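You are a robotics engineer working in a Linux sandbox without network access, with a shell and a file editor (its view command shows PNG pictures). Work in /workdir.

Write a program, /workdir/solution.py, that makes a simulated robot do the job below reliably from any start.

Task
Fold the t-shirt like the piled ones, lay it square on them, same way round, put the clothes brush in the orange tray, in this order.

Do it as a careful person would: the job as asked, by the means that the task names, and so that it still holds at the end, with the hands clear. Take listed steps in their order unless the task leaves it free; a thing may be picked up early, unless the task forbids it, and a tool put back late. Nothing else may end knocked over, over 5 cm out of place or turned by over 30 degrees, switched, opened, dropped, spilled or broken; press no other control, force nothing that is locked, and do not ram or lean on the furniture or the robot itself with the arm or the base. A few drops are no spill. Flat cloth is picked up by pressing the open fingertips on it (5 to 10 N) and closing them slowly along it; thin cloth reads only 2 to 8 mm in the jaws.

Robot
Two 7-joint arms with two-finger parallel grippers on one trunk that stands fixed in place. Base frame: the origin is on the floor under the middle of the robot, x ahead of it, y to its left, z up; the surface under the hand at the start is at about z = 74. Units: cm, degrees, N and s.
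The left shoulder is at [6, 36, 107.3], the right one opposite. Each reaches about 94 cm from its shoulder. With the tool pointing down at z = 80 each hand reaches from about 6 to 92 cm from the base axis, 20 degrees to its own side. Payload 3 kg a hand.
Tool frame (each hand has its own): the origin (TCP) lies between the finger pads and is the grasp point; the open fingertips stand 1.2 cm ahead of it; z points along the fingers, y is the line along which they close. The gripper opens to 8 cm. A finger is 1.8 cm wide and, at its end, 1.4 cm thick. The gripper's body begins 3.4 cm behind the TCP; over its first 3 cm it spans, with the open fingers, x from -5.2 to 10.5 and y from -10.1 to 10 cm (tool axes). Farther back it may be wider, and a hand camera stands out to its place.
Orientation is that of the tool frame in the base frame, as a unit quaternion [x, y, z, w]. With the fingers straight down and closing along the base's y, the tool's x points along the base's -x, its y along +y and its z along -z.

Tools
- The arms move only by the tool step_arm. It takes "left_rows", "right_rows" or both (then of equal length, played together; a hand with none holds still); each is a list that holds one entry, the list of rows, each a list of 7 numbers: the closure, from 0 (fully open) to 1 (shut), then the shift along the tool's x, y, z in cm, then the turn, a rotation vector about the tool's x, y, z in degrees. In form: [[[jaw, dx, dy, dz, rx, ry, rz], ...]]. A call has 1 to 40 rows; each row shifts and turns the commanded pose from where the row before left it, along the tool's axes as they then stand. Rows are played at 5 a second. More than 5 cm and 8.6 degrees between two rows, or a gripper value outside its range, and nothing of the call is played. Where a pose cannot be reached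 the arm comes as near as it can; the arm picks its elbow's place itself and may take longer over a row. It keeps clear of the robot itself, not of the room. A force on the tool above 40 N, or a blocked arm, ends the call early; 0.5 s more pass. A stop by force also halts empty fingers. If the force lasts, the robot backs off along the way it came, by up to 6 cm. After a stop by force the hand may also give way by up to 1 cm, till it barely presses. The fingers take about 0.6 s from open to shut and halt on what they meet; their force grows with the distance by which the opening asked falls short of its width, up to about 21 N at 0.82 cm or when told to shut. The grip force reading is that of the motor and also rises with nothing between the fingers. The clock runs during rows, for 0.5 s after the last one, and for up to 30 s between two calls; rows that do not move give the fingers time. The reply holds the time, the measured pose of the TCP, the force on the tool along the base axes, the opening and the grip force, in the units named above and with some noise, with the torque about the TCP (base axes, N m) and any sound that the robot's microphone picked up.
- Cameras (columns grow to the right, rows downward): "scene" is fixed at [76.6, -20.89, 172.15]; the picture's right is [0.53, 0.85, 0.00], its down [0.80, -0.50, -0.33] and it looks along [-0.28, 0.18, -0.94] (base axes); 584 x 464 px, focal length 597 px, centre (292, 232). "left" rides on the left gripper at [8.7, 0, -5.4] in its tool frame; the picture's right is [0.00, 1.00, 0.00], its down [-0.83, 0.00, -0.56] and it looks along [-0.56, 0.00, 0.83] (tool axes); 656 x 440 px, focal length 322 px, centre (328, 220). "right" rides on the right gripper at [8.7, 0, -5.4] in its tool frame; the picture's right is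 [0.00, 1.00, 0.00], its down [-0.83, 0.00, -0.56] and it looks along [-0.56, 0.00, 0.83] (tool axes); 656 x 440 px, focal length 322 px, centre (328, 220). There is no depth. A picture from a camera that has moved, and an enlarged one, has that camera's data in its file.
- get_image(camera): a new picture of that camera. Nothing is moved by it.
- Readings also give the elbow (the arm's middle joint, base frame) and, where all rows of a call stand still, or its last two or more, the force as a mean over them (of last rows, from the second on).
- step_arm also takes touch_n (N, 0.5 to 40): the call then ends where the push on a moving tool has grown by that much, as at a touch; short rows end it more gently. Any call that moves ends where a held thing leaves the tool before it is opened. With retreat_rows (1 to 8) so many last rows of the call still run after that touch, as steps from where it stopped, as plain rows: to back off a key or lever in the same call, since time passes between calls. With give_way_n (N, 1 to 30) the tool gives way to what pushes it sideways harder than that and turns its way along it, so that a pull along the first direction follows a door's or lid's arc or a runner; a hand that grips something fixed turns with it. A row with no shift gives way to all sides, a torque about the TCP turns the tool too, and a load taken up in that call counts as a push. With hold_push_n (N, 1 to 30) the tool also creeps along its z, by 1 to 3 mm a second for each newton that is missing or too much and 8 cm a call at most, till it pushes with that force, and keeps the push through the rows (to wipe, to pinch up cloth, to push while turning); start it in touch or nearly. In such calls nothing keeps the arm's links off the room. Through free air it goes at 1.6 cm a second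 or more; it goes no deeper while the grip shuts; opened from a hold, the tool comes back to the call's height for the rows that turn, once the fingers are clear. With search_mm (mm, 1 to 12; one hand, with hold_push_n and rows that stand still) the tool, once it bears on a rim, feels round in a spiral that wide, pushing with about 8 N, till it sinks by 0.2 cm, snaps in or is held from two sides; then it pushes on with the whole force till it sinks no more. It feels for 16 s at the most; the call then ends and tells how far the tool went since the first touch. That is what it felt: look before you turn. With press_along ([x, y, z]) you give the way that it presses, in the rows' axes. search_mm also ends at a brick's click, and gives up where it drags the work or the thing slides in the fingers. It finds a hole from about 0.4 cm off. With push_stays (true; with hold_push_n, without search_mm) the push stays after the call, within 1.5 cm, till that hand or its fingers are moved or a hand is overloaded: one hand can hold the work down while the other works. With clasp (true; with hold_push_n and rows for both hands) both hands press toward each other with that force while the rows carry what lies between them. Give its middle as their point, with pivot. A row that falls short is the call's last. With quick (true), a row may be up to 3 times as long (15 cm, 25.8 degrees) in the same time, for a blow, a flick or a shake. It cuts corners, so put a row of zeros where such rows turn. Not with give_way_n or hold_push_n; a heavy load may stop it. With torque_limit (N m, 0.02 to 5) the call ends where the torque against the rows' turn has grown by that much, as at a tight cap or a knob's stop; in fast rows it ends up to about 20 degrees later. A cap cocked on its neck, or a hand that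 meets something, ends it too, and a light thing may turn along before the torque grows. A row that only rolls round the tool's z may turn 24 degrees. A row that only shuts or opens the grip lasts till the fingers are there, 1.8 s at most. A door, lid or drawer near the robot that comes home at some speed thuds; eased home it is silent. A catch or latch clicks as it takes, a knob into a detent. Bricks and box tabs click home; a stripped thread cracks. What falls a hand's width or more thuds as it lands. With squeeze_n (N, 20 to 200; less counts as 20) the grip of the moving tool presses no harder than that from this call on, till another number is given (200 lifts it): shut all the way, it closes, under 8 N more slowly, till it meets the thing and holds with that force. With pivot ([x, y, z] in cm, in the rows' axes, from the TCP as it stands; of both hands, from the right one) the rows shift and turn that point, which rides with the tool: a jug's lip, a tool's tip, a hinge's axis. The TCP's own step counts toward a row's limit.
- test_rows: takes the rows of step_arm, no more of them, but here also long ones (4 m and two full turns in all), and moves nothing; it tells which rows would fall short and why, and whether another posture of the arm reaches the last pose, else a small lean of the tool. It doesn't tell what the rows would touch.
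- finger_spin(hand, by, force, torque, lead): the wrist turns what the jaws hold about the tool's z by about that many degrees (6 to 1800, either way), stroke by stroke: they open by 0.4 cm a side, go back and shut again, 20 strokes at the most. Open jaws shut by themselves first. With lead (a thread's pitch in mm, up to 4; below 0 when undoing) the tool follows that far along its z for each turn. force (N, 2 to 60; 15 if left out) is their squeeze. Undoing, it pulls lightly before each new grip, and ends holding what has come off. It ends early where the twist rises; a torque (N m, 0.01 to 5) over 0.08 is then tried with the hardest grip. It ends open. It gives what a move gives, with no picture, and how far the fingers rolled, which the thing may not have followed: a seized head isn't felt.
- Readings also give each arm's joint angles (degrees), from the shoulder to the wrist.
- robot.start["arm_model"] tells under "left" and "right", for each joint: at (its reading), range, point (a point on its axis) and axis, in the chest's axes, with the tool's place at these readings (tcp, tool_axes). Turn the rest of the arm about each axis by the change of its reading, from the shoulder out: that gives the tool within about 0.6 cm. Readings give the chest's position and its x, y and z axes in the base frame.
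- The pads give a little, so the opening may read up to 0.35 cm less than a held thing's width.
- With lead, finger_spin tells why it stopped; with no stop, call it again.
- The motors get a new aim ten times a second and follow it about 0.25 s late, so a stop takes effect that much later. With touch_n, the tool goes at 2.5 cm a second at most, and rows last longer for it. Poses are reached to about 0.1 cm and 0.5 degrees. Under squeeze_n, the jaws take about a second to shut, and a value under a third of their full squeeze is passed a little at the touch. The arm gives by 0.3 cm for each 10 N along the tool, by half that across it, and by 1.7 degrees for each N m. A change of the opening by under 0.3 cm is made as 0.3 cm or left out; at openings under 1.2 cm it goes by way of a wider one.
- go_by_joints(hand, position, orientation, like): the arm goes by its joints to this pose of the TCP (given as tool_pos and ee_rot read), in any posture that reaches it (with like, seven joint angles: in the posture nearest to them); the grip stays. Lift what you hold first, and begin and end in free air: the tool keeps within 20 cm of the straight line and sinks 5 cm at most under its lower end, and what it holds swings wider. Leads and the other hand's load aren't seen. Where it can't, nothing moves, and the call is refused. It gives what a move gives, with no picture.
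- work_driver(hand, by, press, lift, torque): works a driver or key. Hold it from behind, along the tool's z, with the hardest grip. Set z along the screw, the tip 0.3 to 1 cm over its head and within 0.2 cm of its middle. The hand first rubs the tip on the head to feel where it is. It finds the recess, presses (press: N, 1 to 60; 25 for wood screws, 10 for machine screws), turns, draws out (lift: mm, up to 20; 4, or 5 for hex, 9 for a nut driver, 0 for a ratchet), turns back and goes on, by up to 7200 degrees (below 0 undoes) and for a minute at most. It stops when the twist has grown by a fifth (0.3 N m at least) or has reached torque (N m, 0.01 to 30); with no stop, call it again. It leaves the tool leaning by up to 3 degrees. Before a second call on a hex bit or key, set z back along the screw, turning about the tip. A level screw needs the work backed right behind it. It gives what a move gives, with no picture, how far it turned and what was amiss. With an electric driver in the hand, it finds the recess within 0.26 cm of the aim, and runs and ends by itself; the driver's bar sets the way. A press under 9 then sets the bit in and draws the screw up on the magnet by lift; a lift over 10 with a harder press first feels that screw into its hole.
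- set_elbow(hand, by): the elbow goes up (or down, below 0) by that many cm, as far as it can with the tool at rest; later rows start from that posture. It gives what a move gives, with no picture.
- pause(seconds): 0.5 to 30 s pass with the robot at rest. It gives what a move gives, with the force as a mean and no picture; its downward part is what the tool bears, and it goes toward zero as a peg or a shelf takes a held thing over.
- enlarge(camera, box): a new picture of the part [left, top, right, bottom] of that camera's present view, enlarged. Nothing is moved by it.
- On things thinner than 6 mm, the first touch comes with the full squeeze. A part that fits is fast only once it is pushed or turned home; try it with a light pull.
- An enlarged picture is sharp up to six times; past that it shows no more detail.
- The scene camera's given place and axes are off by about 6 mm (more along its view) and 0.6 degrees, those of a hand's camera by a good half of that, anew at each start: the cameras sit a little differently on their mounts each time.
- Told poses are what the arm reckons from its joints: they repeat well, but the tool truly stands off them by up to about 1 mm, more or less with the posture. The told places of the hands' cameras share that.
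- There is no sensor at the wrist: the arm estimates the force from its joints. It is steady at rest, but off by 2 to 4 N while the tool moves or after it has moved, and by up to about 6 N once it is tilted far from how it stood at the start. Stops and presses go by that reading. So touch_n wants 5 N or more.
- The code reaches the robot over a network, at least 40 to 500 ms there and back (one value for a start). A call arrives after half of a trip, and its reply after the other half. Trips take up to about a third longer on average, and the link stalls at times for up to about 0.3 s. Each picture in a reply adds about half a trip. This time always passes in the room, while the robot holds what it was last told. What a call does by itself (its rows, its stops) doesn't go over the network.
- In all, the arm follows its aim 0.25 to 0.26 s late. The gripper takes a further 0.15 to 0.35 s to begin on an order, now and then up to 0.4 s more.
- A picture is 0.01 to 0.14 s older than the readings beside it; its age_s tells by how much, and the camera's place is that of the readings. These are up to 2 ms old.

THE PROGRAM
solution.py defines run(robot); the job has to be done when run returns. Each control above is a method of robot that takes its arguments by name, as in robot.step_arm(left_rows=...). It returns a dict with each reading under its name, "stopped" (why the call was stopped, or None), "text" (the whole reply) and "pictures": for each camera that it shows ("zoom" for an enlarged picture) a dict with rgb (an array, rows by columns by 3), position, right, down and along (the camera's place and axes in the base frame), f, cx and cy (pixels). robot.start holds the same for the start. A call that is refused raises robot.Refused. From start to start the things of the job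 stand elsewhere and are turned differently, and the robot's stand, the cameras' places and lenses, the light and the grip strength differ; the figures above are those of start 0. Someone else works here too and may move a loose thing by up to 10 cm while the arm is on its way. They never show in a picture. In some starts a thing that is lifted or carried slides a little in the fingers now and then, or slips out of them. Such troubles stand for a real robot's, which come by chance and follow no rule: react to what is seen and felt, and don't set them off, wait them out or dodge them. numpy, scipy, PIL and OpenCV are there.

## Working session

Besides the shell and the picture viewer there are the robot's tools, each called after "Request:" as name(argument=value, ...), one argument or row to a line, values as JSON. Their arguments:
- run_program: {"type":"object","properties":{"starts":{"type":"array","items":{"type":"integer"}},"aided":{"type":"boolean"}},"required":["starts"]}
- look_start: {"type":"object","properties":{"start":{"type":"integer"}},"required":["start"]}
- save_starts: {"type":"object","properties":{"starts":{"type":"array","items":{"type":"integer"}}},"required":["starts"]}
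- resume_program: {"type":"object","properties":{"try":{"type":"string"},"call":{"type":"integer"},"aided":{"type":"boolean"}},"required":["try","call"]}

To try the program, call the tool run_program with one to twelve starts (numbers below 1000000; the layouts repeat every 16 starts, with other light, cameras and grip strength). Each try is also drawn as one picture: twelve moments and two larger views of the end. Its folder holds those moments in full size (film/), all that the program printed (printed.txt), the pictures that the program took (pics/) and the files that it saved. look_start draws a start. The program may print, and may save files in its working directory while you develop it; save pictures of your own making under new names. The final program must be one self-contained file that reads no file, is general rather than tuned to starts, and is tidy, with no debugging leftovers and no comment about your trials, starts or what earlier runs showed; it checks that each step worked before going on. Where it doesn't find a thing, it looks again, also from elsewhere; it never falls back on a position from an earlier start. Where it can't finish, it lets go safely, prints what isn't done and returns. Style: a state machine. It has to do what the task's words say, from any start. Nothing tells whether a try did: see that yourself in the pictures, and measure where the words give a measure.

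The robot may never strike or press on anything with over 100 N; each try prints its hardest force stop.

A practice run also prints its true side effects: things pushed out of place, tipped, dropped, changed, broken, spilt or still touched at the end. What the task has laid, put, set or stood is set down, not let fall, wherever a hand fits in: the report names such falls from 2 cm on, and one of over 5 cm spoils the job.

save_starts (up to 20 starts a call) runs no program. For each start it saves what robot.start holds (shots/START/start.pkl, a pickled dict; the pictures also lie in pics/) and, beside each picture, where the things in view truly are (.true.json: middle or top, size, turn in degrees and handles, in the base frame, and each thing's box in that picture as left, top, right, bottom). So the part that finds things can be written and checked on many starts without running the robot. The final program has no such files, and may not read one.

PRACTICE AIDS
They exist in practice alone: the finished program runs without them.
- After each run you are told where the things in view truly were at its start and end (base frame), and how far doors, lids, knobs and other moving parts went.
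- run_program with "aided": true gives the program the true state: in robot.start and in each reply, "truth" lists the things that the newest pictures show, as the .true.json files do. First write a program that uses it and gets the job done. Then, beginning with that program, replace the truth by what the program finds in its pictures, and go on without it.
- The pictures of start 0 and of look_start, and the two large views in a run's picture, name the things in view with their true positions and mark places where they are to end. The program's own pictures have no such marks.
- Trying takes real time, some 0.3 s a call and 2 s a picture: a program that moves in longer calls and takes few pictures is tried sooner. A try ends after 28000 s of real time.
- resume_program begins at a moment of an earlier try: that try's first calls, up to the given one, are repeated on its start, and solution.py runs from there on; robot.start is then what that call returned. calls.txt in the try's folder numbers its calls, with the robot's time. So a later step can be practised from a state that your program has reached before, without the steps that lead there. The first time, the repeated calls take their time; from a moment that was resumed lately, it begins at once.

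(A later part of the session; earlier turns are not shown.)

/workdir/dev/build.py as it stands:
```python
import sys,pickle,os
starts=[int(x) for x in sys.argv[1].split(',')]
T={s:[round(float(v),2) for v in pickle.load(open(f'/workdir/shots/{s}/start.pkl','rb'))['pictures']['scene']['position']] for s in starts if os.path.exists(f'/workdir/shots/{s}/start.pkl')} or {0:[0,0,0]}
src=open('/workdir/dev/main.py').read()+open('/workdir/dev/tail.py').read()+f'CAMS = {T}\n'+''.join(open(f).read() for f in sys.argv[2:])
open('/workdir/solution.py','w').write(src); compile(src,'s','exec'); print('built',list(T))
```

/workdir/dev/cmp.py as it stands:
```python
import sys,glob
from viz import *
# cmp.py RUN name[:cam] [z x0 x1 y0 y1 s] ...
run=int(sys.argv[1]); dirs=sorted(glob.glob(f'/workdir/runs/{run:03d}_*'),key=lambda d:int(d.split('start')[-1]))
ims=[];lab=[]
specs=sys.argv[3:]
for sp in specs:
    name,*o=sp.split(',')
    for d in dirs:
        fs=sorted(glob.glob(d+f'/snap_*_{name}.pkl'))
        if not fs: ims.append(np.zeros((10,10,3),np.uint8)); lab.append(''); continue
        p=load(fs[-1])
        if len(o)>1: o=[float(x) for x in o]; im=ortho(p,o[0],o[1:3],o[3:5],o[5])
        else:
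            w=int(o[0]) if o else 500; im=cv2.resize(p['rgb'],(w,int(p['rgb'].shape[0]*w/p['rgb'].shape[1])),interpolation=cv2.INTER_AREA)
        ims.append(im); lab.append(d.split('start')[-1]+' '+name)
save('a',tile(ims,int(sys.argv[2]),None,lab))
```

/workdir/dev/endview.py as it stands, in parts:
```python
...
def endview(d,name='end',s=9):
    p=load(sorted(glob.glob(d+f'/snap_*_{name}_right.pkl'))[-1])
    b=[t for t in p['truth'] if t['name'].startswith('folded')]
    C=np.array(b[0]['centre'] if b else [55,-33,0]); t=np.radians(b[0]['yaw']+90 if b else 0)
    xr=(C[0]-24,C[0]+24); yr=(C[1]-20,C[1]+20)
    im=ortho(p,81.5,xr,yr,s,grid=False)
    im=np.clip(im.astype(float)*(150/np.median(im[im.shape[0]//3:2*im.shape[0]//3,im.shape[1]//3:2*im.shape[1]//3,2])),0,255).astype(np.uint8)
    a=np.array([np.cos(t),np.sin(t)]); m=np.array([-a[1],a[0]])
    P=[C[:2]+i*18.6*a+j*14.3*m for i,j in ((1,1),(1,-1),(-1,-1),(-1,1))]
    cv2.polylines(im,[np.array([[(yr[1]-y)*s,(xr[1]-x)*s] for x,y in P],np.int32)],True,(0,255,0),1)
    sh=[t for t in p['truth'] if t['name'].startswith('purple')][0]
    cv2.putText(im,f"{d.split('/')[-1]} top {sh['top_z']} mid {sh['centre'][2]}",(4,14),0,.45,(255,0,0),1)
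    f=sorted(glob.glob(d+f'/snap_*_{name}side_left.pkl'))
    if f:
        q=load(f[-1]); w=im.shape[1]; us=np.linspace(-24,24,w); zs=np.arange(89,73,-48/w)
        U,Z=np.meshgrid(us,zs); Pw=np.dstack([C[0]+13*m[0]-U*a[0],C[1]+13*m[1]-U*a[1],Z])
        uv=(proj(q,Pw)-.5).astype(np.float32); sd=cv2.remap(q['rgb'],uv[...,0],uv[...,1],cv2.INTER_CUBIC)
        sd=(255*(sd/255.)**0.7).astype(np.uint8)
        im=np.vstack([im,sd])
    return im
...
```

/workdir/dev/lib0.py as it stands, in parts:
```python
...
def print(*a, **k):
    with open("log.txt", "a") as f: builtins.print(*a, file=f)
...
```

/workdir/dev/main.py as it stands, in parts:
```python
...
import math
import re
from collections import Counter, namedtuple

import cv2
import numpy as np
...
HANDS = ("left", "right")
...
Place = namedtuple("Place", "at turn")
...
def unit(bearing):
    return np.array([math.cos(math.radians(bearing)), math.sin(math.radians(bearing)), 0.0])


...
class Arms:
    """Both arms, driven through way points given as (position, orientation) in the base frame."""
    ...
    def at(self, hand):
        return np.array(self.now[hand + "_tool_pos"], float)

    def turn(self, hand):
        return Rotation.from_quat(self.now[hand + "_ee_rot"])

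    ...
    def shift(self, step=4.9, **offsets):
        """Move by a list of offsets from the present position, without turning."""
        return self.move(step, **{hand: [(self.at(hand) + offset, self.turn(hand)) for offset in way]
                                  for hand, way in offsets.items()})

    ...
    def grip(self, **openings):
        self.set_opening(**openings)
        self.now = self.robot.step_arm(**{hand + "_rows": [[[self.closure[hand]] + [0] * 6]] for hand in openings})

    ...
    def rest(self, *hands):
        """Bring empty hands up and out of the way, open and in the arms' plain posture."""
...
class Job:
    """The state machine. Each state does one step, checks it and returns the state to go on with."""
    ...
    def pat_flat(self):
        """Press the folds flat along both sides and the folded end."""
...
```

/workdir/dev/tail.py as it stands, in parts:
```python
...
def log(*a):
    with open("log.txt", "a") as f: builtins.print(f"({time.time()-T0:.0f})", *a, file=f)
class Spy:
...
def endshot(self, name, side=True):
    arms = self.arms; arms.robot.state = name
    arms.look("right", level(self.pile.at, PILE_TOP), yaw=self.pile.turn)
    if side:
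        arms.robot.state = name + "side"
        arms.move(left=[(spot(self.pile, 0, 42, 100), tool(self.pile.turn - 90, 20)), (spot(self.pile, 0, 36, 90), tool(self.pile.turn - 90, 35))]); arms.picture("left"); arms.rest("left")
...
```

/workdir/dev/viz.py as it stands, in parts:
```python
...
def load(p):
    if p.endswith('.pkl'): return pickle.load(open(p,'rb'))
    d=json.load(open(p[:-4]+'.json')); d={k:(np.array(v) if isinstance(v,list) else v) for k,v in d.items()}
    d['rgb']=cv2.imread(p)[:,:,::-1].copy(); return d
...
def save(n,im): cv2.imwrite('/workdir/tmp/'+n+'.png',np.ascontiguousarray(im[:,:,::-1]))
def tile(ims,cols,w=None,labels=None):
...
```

```bash
cd /workdir/dev; cat > summ.py <<'E'
import sys,glob,re
for d in sorted(glob.glob(f'/workdir/runs/{int(sys.argv[1]):03d}_*'),key=lambda d:int(d.split('start')[-1])):
    print(d.split('/')[-1]); st='';prev=''
    for l in open(d+'/log.txt'):
        l=l.split(') ',1)[1].rstrip()
        if l.startswith('=='): st=l.split()[1]; 
        if l.startswith(('push','half','final','note')) and ('-v' in sys.argv or not l.startswith('push')): print('  ',l)
        if 'STOP' in l and ('-v' in sys.argv or 'brush' not in st) or 'SHORT' in l: print('  ',st,prev.split()[0],l.strip()[:100])
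        if l[0].isdigit(): prev=l
E
python3 summ.py 47 -v
python3 - <<'E'
s=open('endview.py').read()
s=s.replace("""    C=np.array(b[0]['centre'] if b else [55,-33,0]); t=np.radians(b[0]['yaw']+90 if b else 0)
""","""    import re
    m=re.findall(r'half \\S+ pile \\[(\\S+), (\\S+)\\] (\\S+)',open(d+'/log.txt').read()) if name!='back' else re.findall(r'final \\[(\\S+), (\\S+)\\] (\\S+)',open(d+'/log.txt').read())
    C=np.array(b[0]['centre'] if b else [float(m[-1][0]),float(m[-1][1]),0]); t=np.radians(b[0]['yaw']+90 if b else float(m[-1][2]))
""")
s=s.replace("""    sh=[t for t in p['truth'] if t['name'].startswith('purple')][0]
""","""    sh=([t for t in p['truth'] if t['name'].startswith('purple')]+[dict(top_z=0,centre=[0,0,0])])[0]
""")
open('endview.py','w').write(s)
E
python3 endview.py 47 4 end
```

```text
047_start0
   push from [56.4, -85.5] 8.2 [90.0, 49.7, -10.2]
   fetch_pile 44 STOP stopped in row 34 (right hand): the force on the tool passed its limit at 40 N (the readings ar
   push from [56.3, -34.8] -0.9 [180.0, 2.8, -1.1]
   half 35.4 pile [54.4, -34.5] -2.0
   push from [53.9, -33.6] -3.4 [-90.0, 52.0, 11.6]
   push from [57.7, -82.9] 10.3 [-90.0, 2.4, -2.2]
   push from [57.6, -83.2] 9.6 [-90.0, 2.1, -1.4]
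   push from [57.6, -83.2] 9.5 [-90.0, 2.2, -1.4]
   push from [57.7, -83.2] 9.4 [-90.0, 2.1, -1.3]
   push from [57.7, -83.2] 9.4 [-90.0, 2.1, -1.2]
   final [58.0, -85.3] 8.2 home [56.4, -85.5] 8.2
   stow_brush 160 STOP stopped in row 5 (left hand): the force on the tool changed by as much as was asked; the comman
047_start1
   clear_brush 26 STOP stopped in row 2 (left hand): the force on the tool changed by as much as was asked; the comman
   push from [48.9, -72.2] 12.0 [90.0, 37.2, -14.0]
   half 35.4 pile [45.2, -35.2] 0.3
   lay_on_pile 70 SHORT left hand out of reach, approached as far as the arm can: row 4 (row 4: the arm would meet the
   push from [44.8, -34.7] -0.8 [-90.0, 37.7, 12.8]
   final [49.1, -71.3] 11.9 home [48.9, -72.2] 12.0
047_start2
   clear_brush 17 STOP stopped in row 2 (left hand): the force on the tool changed by as much as was asked; the comman
   push from [58.9, -72.6] 1.7 [90.0, 37.6, -3.7]
   push from [59.0, -34.9] -0.7 [180.0, 5.5, -1.3]
   grip_side 65 STOP stopped in row 4 (right hand): the force on the tool passed its limit at 40 N (the readings are
   half 34.3 pile [53.8, -34.6] -2.4
   push from [54.4, -34.1] -3.0 [-90.0, 38.5, 4.6]
   push from [51.7, -72.5] 3.1 [0.0, 7.2, 0.0]
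   stow_brush 102 STOP stopped in row 5 (left hand): the force on the tool changed by as much as was asked; the comman
047_start3
   clear_brush 17 STOP stopped in row 2 (left hand): the force on the tool changed by as much as was asked; the comman
   push from [56.7, -80.3] -6.8 [90.0, 45.3, 4.8]
   push from [60.4, -34.7] -0.5 [180.0, 6.9, -1.5]
   half 36.3 pile [53.3, -34.4] -2.0
   push from [52.4, -34.6] -1.0 [-90.0, 45.3, -5.8]
   push from [49.4, -78.0] -7.9 [0.0, 7.6, 0.0]
   return_pile 108 STOP stopped in row 1 (right hand): the force on the tool passed its limit at 40 N (the readings are
   final [55.8, -79.0] -9.6 home [56.7, -80.3] -6.8
   stow_brush 128 STOP stopped in row 5 (left hand): the force on the tool changed by as much as was asked; the comman
047_start5
   clear_brush 17 STOP stopped in row 2 (left hand): the force on the tool changed by as much as was asked; the comman
   push from [45.7, -70.1] -3.9 [90.0, 35.1, 1.9]
   half 35.7 pile [47.8, -35.4] -0.5
   push from [48.3, -35.5] -0.6 [-90.0, 34.7, -3.3]
   return_pile 90 STOP stopped in row 29 (right hand): the force on the tool passed its limit at 40 N (the readings ar
   final [46.4, -70.1] -3.7 home [45.7, -70.1] -3.9
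047_start7
   clear_brush 17 STOP stopped in row 2 (left hand): the force on the tool changed by as much as was asked; the comman
   push from [64.6, -75.5] -5.3 [90.0, 40.5, 3.3]
   push from [67.3, -34.4] -0.4 [180.0, 13.8, -1.6]
   fetch_pile 51 SHORT right hand out of reach, approached as far as the arm can: row 4 (row 4: the arm is stretched;
   fetch_pile 52 SHORT right hand out of reach, approached as far as the arm can: row 1 (row 1: the arm is stretched;
   fetch_pile 53 SHORT right hand out of reach, approached as far as the arm can: row 1 (row 1: the arm is stretched;
   fetch_pile 54 SHORT right hand out of reach, approached as far as the arm can: row 1 (row 1: the arm is stretched;
   fetch_pile 55 SHORT right hand out of reach, approached as far as the arm can: row 1 (row 1: the arm is stretched;
   fetch_pile 56 SHORT right hand out of reach, approached as far as the arm can: row 1 (row 1: the arm is stretched;
   fetch_pile 57 SHORT right hand out of reach, approached as far as the arm can: row 1 (row 1: the arm is stretched;
   fetch_pile 58 SHORT right hand out of reach, approached as far as the arm can: row 1 (row 1: the arm is stretched;
   fetch_pile 59 SHORT right hand out of reach, approached as far as the arm can: row 1 (row 1: the arm is stretched;
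   fetch_pile 60 SHORT right hand out of reach, approached as far as the arm can: row 1 (row 1: the arm is stretched;
   fetch_pile 61 SHORT right hand out of reach, approached as far as the arm can: row 1 (row 1: the arm is stretched;
   fetch_pile 62 SHORT right hand out of reach, approached as far as the arm can: row 1 (row 1: the arm is stretched;
   fetch_pile 63 SHORT right hand out of reach, approached as far as the arm can: row 1 (row 1: the arm is stretched;
   fetch_pile 64 SHORT right hand out of reach, approached as far as the arm can: row 3 (row 3: the arm is stretched;
   push from [67.4, -34.4] -0.4 [180.0, 13.9, -1.6]
   fetch_pile 69 SHORT right hand out of reach, approached as far as the arm can: row 4 (row 4: the arm is stretched;
   fetch_pile 70 SHORT right hand out of reach, approached as far as the arm can: row 1 (row 1: the arm is stretched;
   fetch_pile 71 SHORT right hand out of reach, approached as far as the arm can: row 1 (row 1: the arm is stretched;
   fetch_pile 72 SHORT right hand out of reach, approached as far as the arm can: row 1 (row 1: the arm is stretched;
   fetch_pile 73 SHORT right hand out of reach, approached as far as the arm can: row 1 (row 1: the arm is stretched;
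   fetch_pile 74 SHORT right hand out of reach, approached as far as the arm can: row 1 (row 1: the arm is stretched;
   fetch_pile 75 SHORT right hand out of reach, approached as far as the arm can: row 1 (row 1: the arm is stretched;
   fetch_pile 76 SHORT right hand out of reach, approached as far as the arm can: row 1 (row 1: the arm is stretched;
   fetch_pile 77 SHORT right hand out of reach, approached as far as the arm can: row 1 (row 1: the arm is stretched;
   fetch_pile 78 SHORT right hand out of reach, approached as far as the arm can: row 1 (row 1: the arm is stretched;
   fetch_pile 79 SHORT right hand out of reach, approached as far as the arm can: row 1 (row 1: the arm is stretched;
   fetch_pile 80 SHORT right hand out of reach, approached as far as the arm can: row 1 (row 1: the arm is stretched;
   fetch_pile 81 SHORT right hand out of reach, approached as far as the arm can: row 1 (row 1: the arm is stretched;
   fetch_pile 82 SHORT right hand out of reach, approached as far as the arm can: row 3 (row 3: the arm is stretched;
   push from [67.4, -34.4] -0.3 [180.0, 13.9, -1.7]
   fetch_pile 87 SHORT right hand out of reach, approached as far as the arm can: row 4 (row 4: the arm is stretched;
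   fetch_pile 88 SHORT right hand out of reach, approached as far as the arm can: row 1 (row 1: the arm is stretched;
   fetch_pile 89 SHORT right hand out of reach, approached as far as the arm can: row 1 (row 1: the arm is stretched;
   fetch_pile 90 SHORT right hand out of reach, approached as far as the arm can: row 1 (row 1: the arm is stretched;
   fetch_pile 91 SHORT right hand out of reach, approached as far as the arm can: row 1 (row 1: the arm is stretched;
   fetch_pile 92 SHORT right hand out of reach, approached as far as the arm can: row 1 (row 1: the arm is stretched;
   fetch_pile 93 SHORT right hand out of reach, approached as far as the arm can: row 1 (row 1: the arm is stretched;
   fetch_pile 94 SHORT right hand out of reach, approached as far as the arm can: row 1 (row 1: the arm is stretched;
   fetch_pile 95 SHORT right hand out of reach, approached as far as the arm can: row 1 (row 1: the arm is stretched;
   fetch_pile 96 SHORT right hand out of reach, approached as far as the arm can: row 1 (row 1: the arm is stretched;
   fetch_pile 97 SHORT right hand out of reach, approached as far as the arm can: row 1 (row 1: the arm is stretched;
   fetch_pile 98 SHORT right hand out of reach, approached as far as the arm can: row 1 (row 1: the arm is stretched;
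   fetch_pile 99 SHORT right hand out of reach, approached as far as the arm can: row 1 (row 1: the arm is stretched;
   fetch_pile 100 SHORT right hand out of reach, approached as far as the arm can: row 3 (row 3: the arm is stretched;
   push from [67.3, -34.4] -0.4 [180.0, 13.8, -1.6]
   fetch_pile 105 SHORT right hand out of reach, approached as far as the arm can: row 4 (row 4: the arm is stretched;
   half 34.8 pile [53.4, -32.0] -0.9
   push from [52.3, -32.5] -0.2 [-90.0, 42.4, -5.1]
   push from [50.5, -74.4] -3.5 [0.0, 14.2, 0.0]
   return_pile 162 STOP stopped in row 1 (right hand): the force on the tool passed its limit at 40 N (the readings are
   final [63.3, -75.1] -0.2 home [64.6, -75.5] -5.3
   stow_brush 182 STOP stopped in row 5 (left hand): the force on the tool changed by as much as was asked; the comman
047_start12
   clear_brush 17 STOP stopped in row 2 (left hand): the force on the tool changed by as much as was asked; the comman
   push from [47.0, -87.0] 0.6 [90.0, 50.3, -2.6]
   half 35.6 pile [47.7, -36.8] 0.2
   push from [46.9, -36.8] -0.3 [-90.0, 50.2, 1.0]
   return_pile 90 STOP stopped in row 31 (right hand): the force on the tool passed its limit at 40 N (the readings ar
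   return_pile 91 STOP stopped in row 4 (right hand): the force on the tool passed its limit at 40 N (the readings are
   return_pile 92 STOP stopped in row 6 (right hand): the force on the tool passed its limit at 40 N (the readings are
   return_pile 93 STOP stopped in row 7 (right hand): the force on the tool passed its limit at 40 N (the readings are
   push from [47.1, -77.9] 5.1 [-90.0, 9.1, -4.4]
   final [47.5, -86.9] 1.2 home [47.0, -87.0] 0.6
   stow_brush 122 STOP stopped in row 5 (left hand): the force on the tool changed by as much as was asked; the comman
047_start13
   clear_brush 21 STOP stopped in row 2 (right hand): the force on the tool changed by as much as was asked; the comma
   clear_brush 34 STOP stopped in row 2 (left hand): the force on the tool changed by as much as was asked; the comman
   push from [43.2, -68.5] -14.8 [90.0, 33.5, 12.8]
   half 36.0 pile [48.7, -35.6] -0.4
   push from [48.5, -35.9] -1.9 [-90.0, 32.9, -12.8]
   final [42.5, -68.8] -16.1 home [43.2, -68.5] -14.8
   stow_brush 126 STOP stopped in row 6 (left hand): the held thing left the tool; the commanded pose is now the measu
```

View /workdir/tmp/a.png

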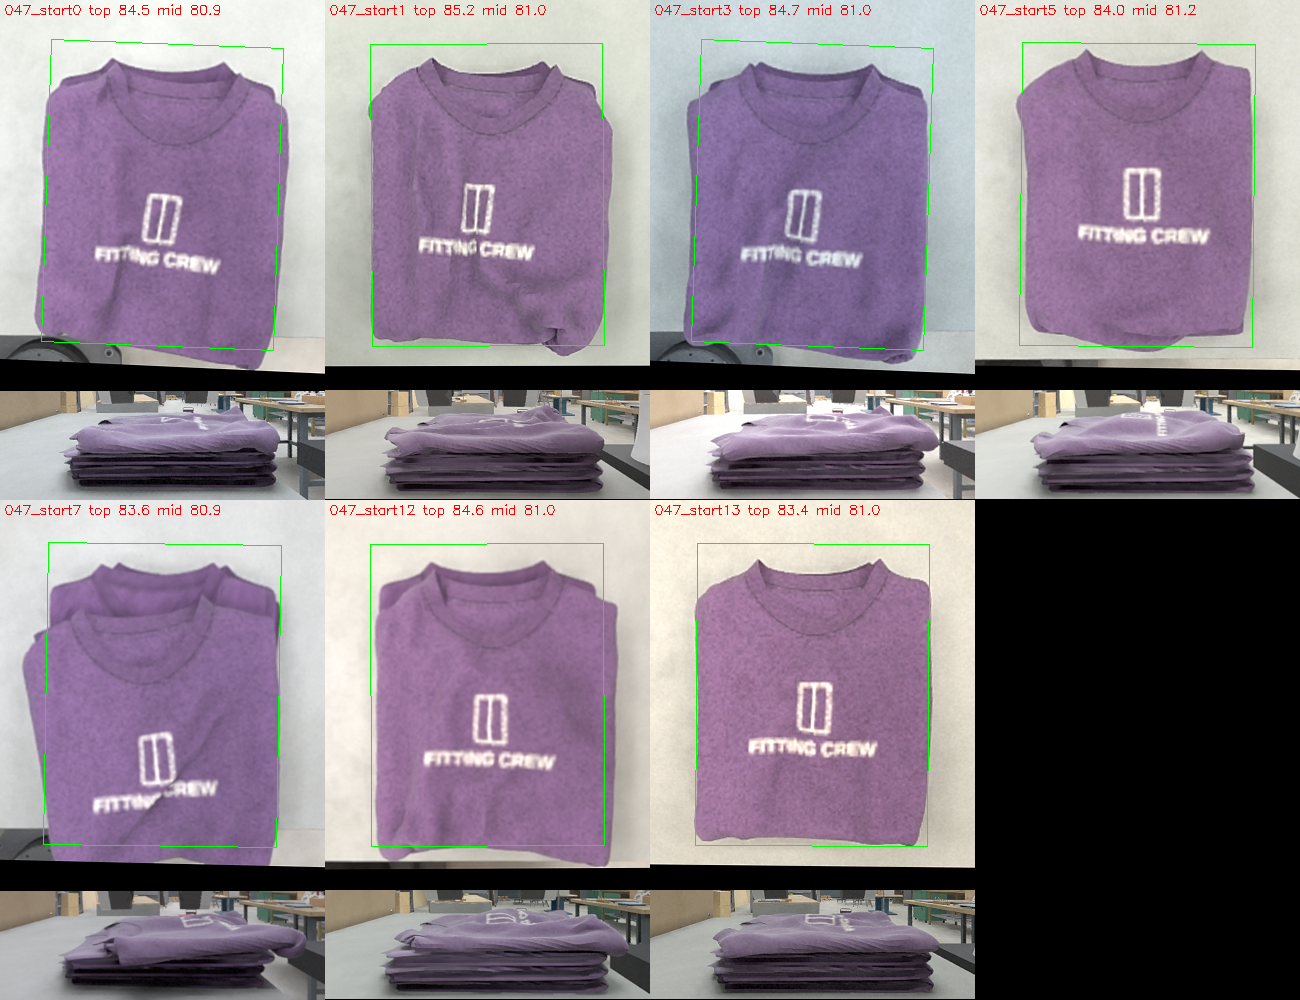

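```bash
cd /workdir; grep -A12 "== grip_side" runs/047_start2/log.txt | cut -c1-210; echo; grep -A14 "== grip_side" runs/047_start7/log.txt | cut -c1-210; for s in 0 3 5 7 12; do grep -B2 -A1 "passed its limit" runs/047_start$s/log.txt | sed 's/l:\[.*\] r:/r:/' | cut -c1-120; echo; done; cd dev; python3 cmp.py 47 4 grip_side_left,75,22,82,-28,42,4.6
```

```text
(409) == grip_side after call 58
(409) 59 step 119.8 l:[56.0,3.4,118.0] F=2.2 w=7.99 j=[16,20,17,74,5,103,33] r:[46.0,-40.0,106.0] F=0.6 w=7.97 j=[-6,-24,1,146,0,59,-6]
(419) 62 step 128.6 l:[66.4,-1.7,88.1] F=-0.3 w=6.0 j=[10,46,27,84,-20,57,-203] r:[38.9,-4.1,87.9] F=0.3 w=7.97 j=[2,6,41,148,-10,25,103]
(426) 63 step 130.7 l:[66.3,-1.9,77.3] F=-0.5 w=6.0 j=[13,56,24,82,-24,49,-202] r:[38.9,-4.1,77.5] F=0.6 w=7.97 j=[28,23,12,144,-26,11,116]
(436) 64 step 132.3 l:[66.4,-1.9,75.5] F=9.9 w=6.0 j=[13,59,24,80,-24,48,-202] r:[38.9,-4.1,75.5] F=9.4 w=7.97 j=[36,26,5,144,-17,8,110]
(450) 65 step 133.7 l:[66.5,-1.9,75.5] F=-0.3 w=4.01 j=[14,58,23,80,-24,48,-202] r:[39.7,-3.5,75.5] F=3.8 w=4.99 j=[37,27,4,142,-14,8,107]
(450)    STOP stopped in row 4 (right hand): the force on the tool passed its limit at 40 N (the readings are from after the
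(450) == lay_on_pile after call 65
(450) half 34.3 pile [53.8, -34.6] -2.4
(463) 66 step 139.0 l:[57.2,17.5,132.9] F=0.8 w=0.0 j=[-6,1,24,79,4,99,-136] r:[57.3,-11.3,132.8] F=-0.2 w=0.0 j=[37,6,-14,73,5,100,-8]
(483) 67 step 159.8 l:[57.3,17.4,82.5] F=0.8 w=0.0 j=[0,24,18,129,-8,27,-132] r:[57.3,-11.4,82.4] F=1.1 w=0.0 j=[35,27,-9,124,16,30,-19]
(485) 68 step 161.2 l:[57.3,17.4,82.5] F=0.7 w=5.95 j=[0,24,18,129,-8,27,-132] r:[57.3,-11.4,82.4] F=0.9 w=6.02 j=[35,27,-9,124,16,30,-19]
(486) 69 step 162.6 l:[57.2,17.5,98.0] F=-1.3 w=5.95 j=[-5,6,24,127,2,47,-138] r:[57.3,-11.4,98.0] F=0.1 w=6.02 j=[37,9,-12,122,8,48,-12]

(479) == grip_side after call 112
(480) 113 step 202.4 l:[56.0,3.5,118.0] F=-1.1 w=8.0 j=[16,20,17,74,5,103,34] r:[46.1,-39.9,106.0] F=0.2 w=7.96 j=[-6,-25,0,146,0,59,-6]
(490) 116 step 210.8 l:[67.8,-1.9,88.1] F=-0.7 w=6.0 j=[11,48,27,80,-20,58,-204] r:[39.9,-4.5,87.9] F=0.2 w=7.96 j=[3,7,39,146,-11,26,102]
(495) 117 step 212.3 l:[67.6,-1.9,77.4] F=-1.0 w=6.0 j=[13,58,24,78,-23,50,-202] r:[40.0,-4.2,77.4] F=-0.4 w=7.96 j=[26,24,13,143,-25,12,114]
(508) 118 step 213.9 l:[67.6,-2.0,75.5] F=4.8 w=6.0 j=[14,60,23,76,-24,50,-202] r:[40.0,-4.3,75.6] F=7.8 w=7.96 j=[33,27,6,142,-19,9,109]
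(546) 119 step 217.1 l:[67.6,-2.0,75.6] F=5.9 w=0.47 j=[14,60,23,76,-24,50,-202] r:[43.0,-2.0,75.6] F=5.5 w=0.42 j=[37,29,4,136,-10,11,102]
(546) == lay_on_pile after call 119
(546) half 34.8 pile [53.4, -32.0] -0.9
(602) 120 step 222.1 l:[56.8,16.1,132.5] F=-1.3 w=0.47 j=[-3,1,23,80,4,97,-134] r:[57.1,-9.9,132.7] F=-1.6 w=0.4 j=[40,7,-16,72,6,100,-7]
(613) 121 paus 223.4 l:[56.8,16.0,132.6] F=-0.9 w=0.47 j=[-3,1,23,80,4,98,-134] r:[57.1,-9.9,132.7] F=-1.4 w=0.4 j=[40,7,-16,72,6,100,-7]
(671) 122 step 229.2 l:[38.2,-43.5,106.3] F=-1.3 w=0.47 j=[48,45,27,77,6,15,-13] r:[64.2,-44.9,106.5] F=-0.6 w=0.4 j=[18,10,-26,107,-6,67,-125]
(712) 123 step 232.7 l:[38.4,-19.2,83.4] F=-0.1 w=0.4 j=[14,45,44,126,2,-12,-32] r:[64.8,-20.5,83.3] F=0.7 w=0.4 j=[39,43,-18,96,-23,67,-84]
(746) 124 step 235.5 l:[38.8,-19.1,83.4] F=0.0 w=2.39 j=[13,46,44,126,2,-11,-33] r:[64.7,-20.6,83.3] F=0.2 w=2.39 j=[39,43,-18,95,-23,68,-84]
(772) 125 step 238.0 l:[29.9,-16.1,89.2] F=-0.4 w=2.39 j=[9,32,54,142,4,-16,-24] r:[72.9,-17.5,89.5] F=-0.2 w=2.39 j=[35,53,-17,67,-21,83,-91]
(776) 126 step 239.7 l:[29.9,-16.1,98.1] F=-0.7 w=2.39 j=[-13,22,76,143,3,-4,-18] r:[72.9,-17.6,98.0] F=-1.0 w=2.39 j=[35,48,-17,64,-22,90,-95]
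(405) 43 step 86.8 r:[50.5,-103.5,75.8] F=9.8 w=7.96 j=[-53,73,-6,49,3,51,-154]
(413) 44 step 94.0 r:[51.8,-55.0,75.4] F=1.7 w=7.96 j=[-33,30,8,131,21,27,-134]
(413)    STOP stopped in row 34 (right hand): the force on the tool passed its limit at 40 N (the readings are from afte
(415) 45 step 95.0 r:[51.8,-51.3,75.7] F=2.3 w=7.96 j=[-32,29,11,134,23,24,-131]

(1024) 107 step 241.2 r:[37.0,-76.2,75.7] F=4.2 w=7.98 j=[-12,38,-40,133,109,42,-135]
(1031) 108 step 242.0 r:[37.0,-76.1,75.8] F=-1.3 w=7.98 j=[-12,38,-40,133,109,42,-135]
(1031)    STOP stopped in row 1 (right hand): the force on the tool passed its limit at 40 N (the readings are from afte
(1048) 109 step 243.7 r:[37.0,-76.2,98.0] F=-2.0 w=7.98 j=[-1,-8,-53,145,45,24,-86]

(854) 89 step 200.6 r:[49.2,-18.0,75.8] F=-0.2 w=7.99 j=[-9,40,39,124,-62,63,-13]
(896) 90 step 206.9 r:[48.7,-47.0,75.5] F=0.9 w=7.99 j=[-35,29,25,138,-81,44,-26]
(896)    STOP stopped in row 29 (right hand): the force on the tool passed its limit at 40 N (the readings are from afte
(912) 91 step 209.0 r:[48.7,-54.5,75.7] F=0.2 w=7.99 j=[-40,29,20,136,-85,40,-30]

(1138) 161 step 317.0 r:[44.5,-74.1,76.0] F=4.2 w=8.0 j=[-3,42,-41,128,110,41,-129]
(1148) 162 step 317.7 r:[44.6,-74.2,76.2] F=11.4 w=8.0 j=[-3,41,-41,128,111,40,-130]
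(1148)    STOP stopped in row 1 (right hand): the force on the tool passed its limit at 40 N (the readings are from afte
(1170) 163 step 319.4 r:[44.7,-74.4,97.7] F=-0.6 w=8.0 j=[13,2,-59,138,57,26,-90]

(913) 89 step 204.1 r:[46.9,-19.3,75.7] F=2.0 w=8.0 j=[-13,39,42,129,-64,62,-11]
(952) 90 step 210.9 r:[46.6,-49.8,75.9] F=1.8 w=8.0 j=[-39,26,24,142,-88,40,-26]
(952)    STOP stopped in row 31 (right hand): the force on the tool passed its limit at 40 N (the readings are from afte
(965) 91 step 212.2 r:[46.8,-51.3,76.0] F=1.4 w=8.0 j=[-40,26,23,141,-88,40,-28]
(965)    STOP stopped in row 4 (right hand): the force on the tool passed its limit at 40 N (the readings are from after
(989) 92 step 214.1 r:[46.7,-55.0,75.9] F=4.0 w=8.0 j=[-42,27,20,139,-90,38,-31]
(989)    STOP stopped in row 6 (right hand): the force on the tool passed its limit at 40 N (the readings are from after
(1015) 93 step 216.2 r:[46.9,-61.3,75.9] F=3.6 w=8.0 j=[-46,28,16,135,-95,33,-34]
(1015)    STOP stopped in row 7 (right hand): the force on the tool passed its limit at 40 N (the readings are from afte
(1023) 94 step 217.7 r:[46.8,-57.2,89.7] F=1.6 w=8.0 j=[-45,2,21,148,-64,33,-58]
```

View /workdir/tmp/a.png

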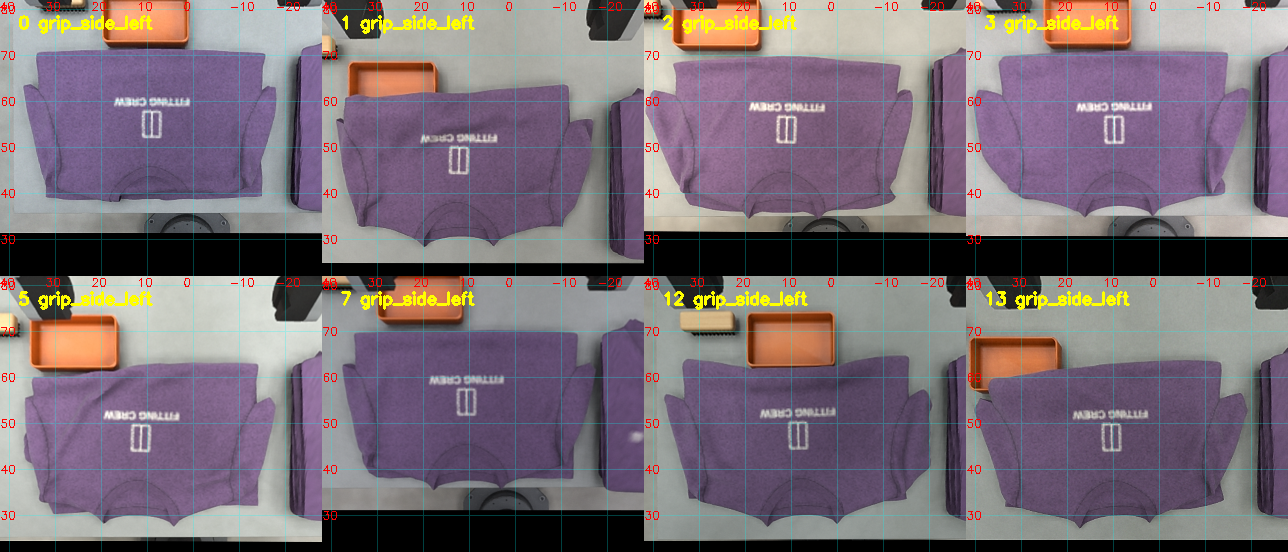

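```bash
cd /workdir/dev; python3 endview.py 47 4 laid; ls ../runs/047_start7/film ../runs/047_start7/pics | head -60 | tr '\n' ' '; grep -h "^(.*) \(11[0-9]\|12[0-9]\|13[0-9]\) " ../runs/047_start7/log.txt | sed 's/j=\[[^]]*\]//g' | sed -n 15,30p
```

```text
../runs/047_start7/film: 00_0s.png 01_18s.png 02_45s.png 03_65s.png 04_91s.png 05_111s.png 06_142s.png 07_167s.png 08_211s.png 09_248s.png 10_313s.png 11_358s.png  ../runs/047_start7/pics: 000_left.json 000_left.png 000_right.json 000_right.png 000_scene.json 000_scene.png 005_right.json 005_right.png 006_right.json 006_right.png 008_left.json 008_left.png 010_left.json 010_left.png 013_left.json 013_left.png 019_left.json 019_left.png 026_left.json 026_left.png 029_right.json 029_right.png 032_left.json 032_left.png 033_right.json 033_right.png 049_left.json 049_left.png 052_right.json 052_right.png 063_right.json 063_right.png 085_right.json 085_right.png 107_right.json 107_right.png 128_right.json 128_right.png 138_right.json 138_right.png 141_left.json 141_left.png 142_left.json 142_left.png 161_right.json (778) 127 go_b 242.7 l:[46.0,36.0,106.1] F=-0.8 w=2.39  r:[72.9,-17.6,98.0] F=0.1 w=2.39 
(781) 128 go_b 246.4 l:[46.0,36.0,106.0] F=0.0 w=2.39  r:[46.0,-40.0,106.0] F=-0.8 w=2.39 
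(783) 129 step 248.0 l:[46.0,36.0,106.0] F=0.2 w=2.39  r:[56.9,-32.0,123.8] F=1.0 w=8.0 
(796) 131 step 251.9 l:[46.0,36.0,106.0] F=0.5 w=2.39  r:[64.2,-21.1,87.3] F=-0.5 w=5.6 
(809) 132 step 254.1 l:[46.0,36.0,106.0] F=-0.2 w=2.39  r:[53.5,-21.0,87.4] F=-0.5 w=5.6 
(823) 133 step 256.2 l:[46.0,36.0,106.0] F=-0.5 w=2.39  r:[42.5,-20.8,87.5] F=0.9 w=5.6 
(839) 134 step 258.2 l:[46.0,36.0,106.0] F=-0.7 w=2.39  r:[41.5,-27.8,87.4] F=-1.1 w=5.6 
(856) 135 step 260.3 l:[46.0,36.0,106.0] F=-0.6 w=2.39  r:[41.2,-35.8,87.5] F=-0.8 w=5.6 
(871) 136 step 262.4 l:[46.0,36.0,106.0] F=-0.3 w=2.39  r:[42.2,-42.8,87.4] F=-1.2 w=5.6 
(883) 137 step 264.5 l:[46.0,36.0,106.0] F=-0.9 w=2.39  r:[53.2,-42.9,87.3] F=-1.3 w=5.6 
(893) 138 step 266.7 l:[46.0,36.0,106.0] F=-0.7 w=2.39  r:[64.2,-43.2,87.5] F=1.2 w=5.6 
(894) 139 step 267.8 l:[46.0,36.0,106.0] F=-0.7 w=2.39  r:[64.1,-43.1,98.0] F=-0.2 w=5.6 
```

View /workdir/tmp/a.png

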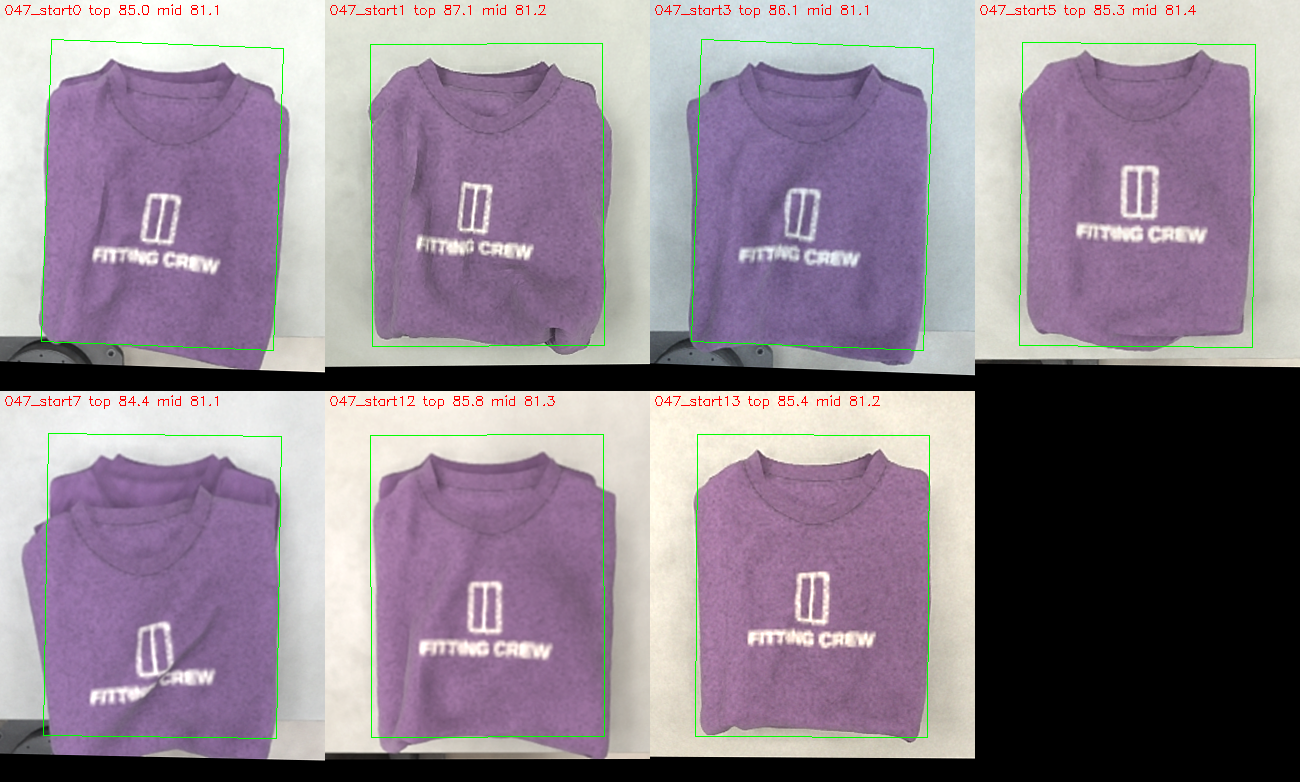

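```bash
cd /workdir; sed -n 118,128p runs/047_start7/calls.txt | cut -c1-160; cat > dev/v.py <<'E'
def neck(arms, cam):
    r = arms.robot.get_image(camera=cam)
    t = [t for t in r.get("truth") or [] if t["name"] == "purple t-shirt"]
    return (t[0]["neck"], t[0]["centre"], t[0]["top_z"]) if t else None
def run(robot):
    arms = Arms(Spy(robot)); arms.closure = dict.fromkeys(HANDS, 1.0); arms.robot.state = "rel"
    def shots(tag): print(tag, neck(arms, "left"), neck(arms, "right"), arms.at("left"), arms.at("right"))
    shots("held")
    arms.grip(left=2.4, right=2.4); shots("open")
    for k in range(3):
        arms.shift(1.5, left=[-2.4 * unit(-0.9)], right=[2.4 * unit(-0.9)]); shots(k)
E
python3 dev/build.py 7 dev/v.py
```

```text
118 213.9 s step_arm
119 217.1 s step_arm
120 222.1 s step_arm
121 223.4 s pause
122 229.2 s step_arm
123 232.7 s step_arm
124 235.5 s step_arm
125 238.0 s step_arm
126 239.7 s step_arm
127 242.7 s go_by_joints
128 246.4 s go_by_joints
built [7]
```

Request:
resume_program(
  try="047_start7",
  call=123,
  aided=true,
)

```text
start 7: the program ran to its end; ended at 239 s after 14 calls; force stops 0; side effects: crew pile was pushed out of place; crew tee is still touched; picture: runs/048_start7/film.png
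truly, at the start (base frame, cm): purple t-shirt middle [61.8, -24.4, 75.1], its own corners (two of the hem, then the upper outer ends) [[60.1, -10.6, 77.4], [91.7, -20.1, 74.2], [52.6, 6.1, 74.1], [62.4, -57.8, 74.1]], the middle of its top edge [40.2, -30.2, 74.2], 53% lying open; clothes brush middle [60.7, 17.6, 75.8], turned -176.0 degrees; crew tray top [77.0, 20.0, 74.4], turned -90.0 degrees; orange tray middle [77.0, 20.0, 75.7], turned -90.0 degrees
truly, at the end (base frame, cm): purple t-shirt middle [46.8, -31.3, 81.1], its own corners (two of the hem, then the upper outer ends) [[62.5, -21.4, 80.0], [61.4, -32.8, 80.0], [49.4, -31.0, 80.0], [54.5, -33.6, 81.1]], the middle of its top edge [63.5, -29.5, 80.5], 28% lying open; clothes brush middle [81.1, 38.2, 75.8], turned -90.0 degrees; crew tray top [77.0, 20.0, 74.4], turned -90.0 degrees; folded purple t-shirt middle [53.2, -31.4, 78.9], turned -90.0 degrees; folded purple t-shirt middle [53.9, -32.8, 76.9], turned -92.0 degrees; folded purple t-shirt middle [53.5, -33.5, 75.0], turned -95.0 degrees; orange tray middle [77.0, 20.0, 75.7], turned -90.0 degrees
held ([67.5, -33.7, 81.5], [50.0, -32.1, 81.4], 85.8) ([67.5, -33.7, 81.5], [50.0, -32.1, 81.4], 85.8) [ 38.38 -19.17  83.43] [ 64.81 -20.55  83.27]
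open ([67.1, -33.9, 80.3], [50.0, -32.2, 81.2], 85.5) ([67.1, -33.9, 80.3], [50.0, -32.2, 81.2], 85.5) [ 38.82 -19.05  83.44] [ 64.76 -20.66  83.28]
0 ([66.5, -33.1, 80.4], [49.2, -32.2, 81.2], 85.0) ([66.5, -33.1, 80.4], [49.2, -32.2, 81.2], 85.0) [ 35.45 -19.2   83.33] [ 67.41 -20.46  83.36]
1 ([65.1, -31.3, 80.4], [48.0, -31.8, 81.2], 84.6) ([65.1, -31.3, 80.4], [48.0, -31.8, 81.2], 84.6) [ 33.   -19.16  83.28] [ 69.87 -20.53  83.31]
2 ([63.5, -29.5, 80.5], [46.8, -31.3, 81.1], 84.4) ([63.5, -29.5, 80.5], [46.8, -31.3, 81.1], 84.4) [ 30.59 -19.07  83.27] [ 72.27 -20.58  83.34]
```

```bash
cd /workdir/dev; python3 - <<'E'
from viz import *
fs=sorted(glob.glob('/workdir/runs/048_start7/snap_*'))
ims=[(255*(load(f)['rgb']/255.)**0.8).astype(np.uint8) for f in fs]
save('a',tile([ims[i] for i in (0,2,4,8,1,3,5,9)],4,400))
E
```

```text
(no output)
```

View /workdir/tmp/a.png

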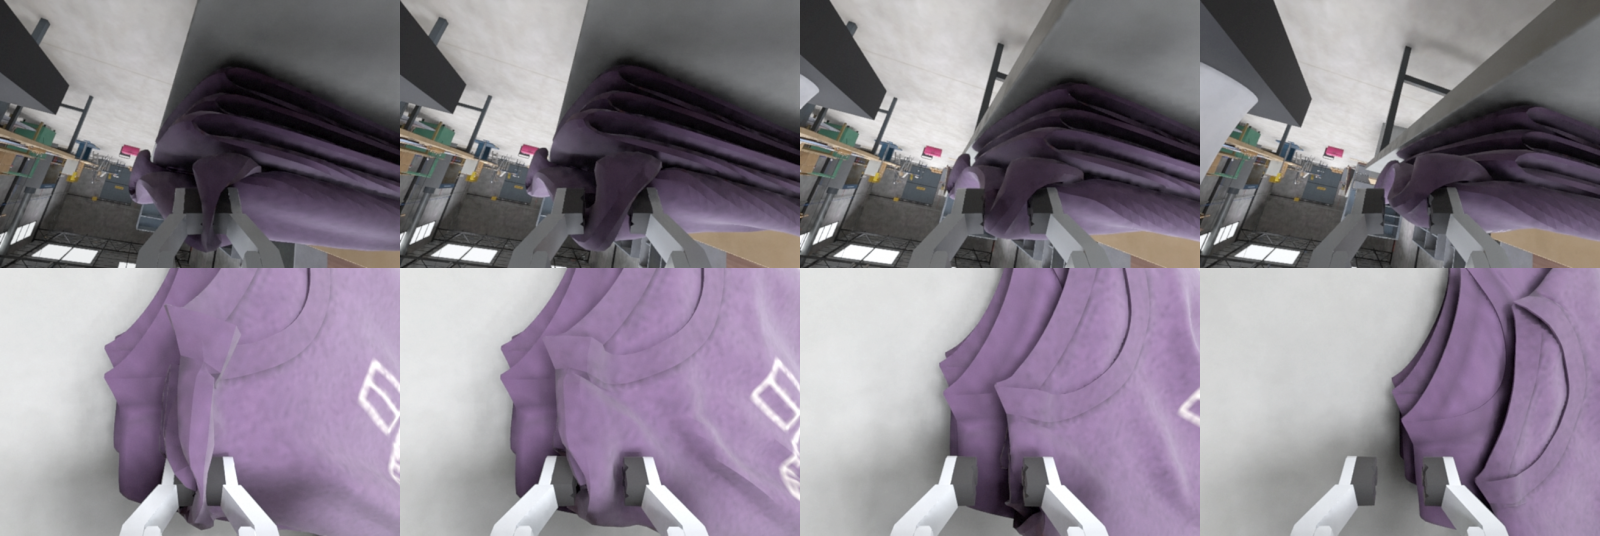

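```bash
cd /workdir; cat > dev/x.py <<'E'
def neck(arms, cam):
    r = arms.robot.r.get_image(camera=cam)
    t = [t for t in r.get("truth") or [] if t["name"] == "purple t-shirt"]
    return (t[0]["neck"], t[0]["centre"], t[0]["top_z"]) if t else None
E
cat > dev/v.py <<'E'
def run(robot):
    job = Job(Spy(robot)); arms = job.arms; arms.closure = dict.fromkeys(HANDS, 1.0); arms.robot.state = "rel"
    job.pile = Place(np.array([53.4, -32.0, 0]), -0.9); log("half 0 pile [53.4, -32.0] -0.9")
    def shots(tag): print(tag, neck(arms, "right"), arms.at("left"), arms.at("right"))
    arms.grip(left=3.5, right=3.5); shots("open")
    back = {h: arms.turn(h).apply([0, 0, -1]) for h in HANDS}
    arms.shift(1.5, **{h: [6 * back[h], 6 * back[h] + [0, 0, 6]] for h in HANDS}); shots("back")
    arms.rest(*HANDS); endshot(job, "laid", False); shots("laid")
    Job.pat_flat(job); endshot(job, "end"); shots("end")
BEFORE = {}
E
python3 dev/build.py 7 dev/x.py dev/v.py
```

```text
built [7]
```

Request:
resume_program(
  try="047_start7",
  call=123,
  aided=true,
)

```text
start 7: the program ran to its end; ended at 277 s after 26 calls; force stops 0; side effects: crew pile was pushed out of place; picture: runs/049_start7/film.png
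truly, at the start (base frame, cm): purple t-shirt middle [61.8, -24.4, 75.1], its own corners (two of the hem, then the upper outer ends) [[60.1, -10.6, 77.4], [91.7, -20.1, 74.2], [52.6, 6.1, 74.1], [62.4, -57.8, 74.1]], the middle of its top edge [40.2, -30.2, 74.2], 53% lying open; clothes brush middle [60.7, 17.6, 75.8], turned -176.0 degrees; crew tray top [77.0, 20.0, 74.4], turned -90.0 degrees; orange tray middle [77.0, 20.0, 75.7], turned -90.0 degrees
truly, at the end (base frame, cm): purple t-shirt middle [49.9, -32.3, 81.0], its own corners (two of the hem, then the upper outer ends) [[67.7, -25.1, 80.0], [61.9, -33.4, 80.0], [49.5, -31.0, 80.0], [57.4, -35.8, 80.9]], the middle of its top edge [67.0, -34.1, 80.1], 28% lying open; clothes brush middle [81.1, 38.2, 75.8], turned -90.0 degrees; crew tray top [77.0, 20.0, 74.4], turned -90.0 degrees
open ([67.1, -33.9, 80.2], [50.0, -32.2, 81.2], 85.4) [ 38.79 -19.07  83.4 ] [ 64.73 -20.63  83.27]
back ([67.0, -33.9, 80.1], [50.0, -32.2, 81.2], 85.3) [ 37.72 -15.31  93.76] [ 65.41 -16.58  93.93]
laid ([67.0, -33.9, 80.1], [50.0, -32.2, 81.2], 85.3) [ 45.97  36.   106.01] [ 56.78 -32.02 123.88]
end ([67.0, -34.1, 80.1], [49.9, -32.3, 81.0], 84.2) [ 45.92  35.99 105.98] [ 56.82 -32.02 123.94]
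```

```bash
cd /workdir/dev; python3 endview.py 49 4 laid,end
```

```text
(no output)
```

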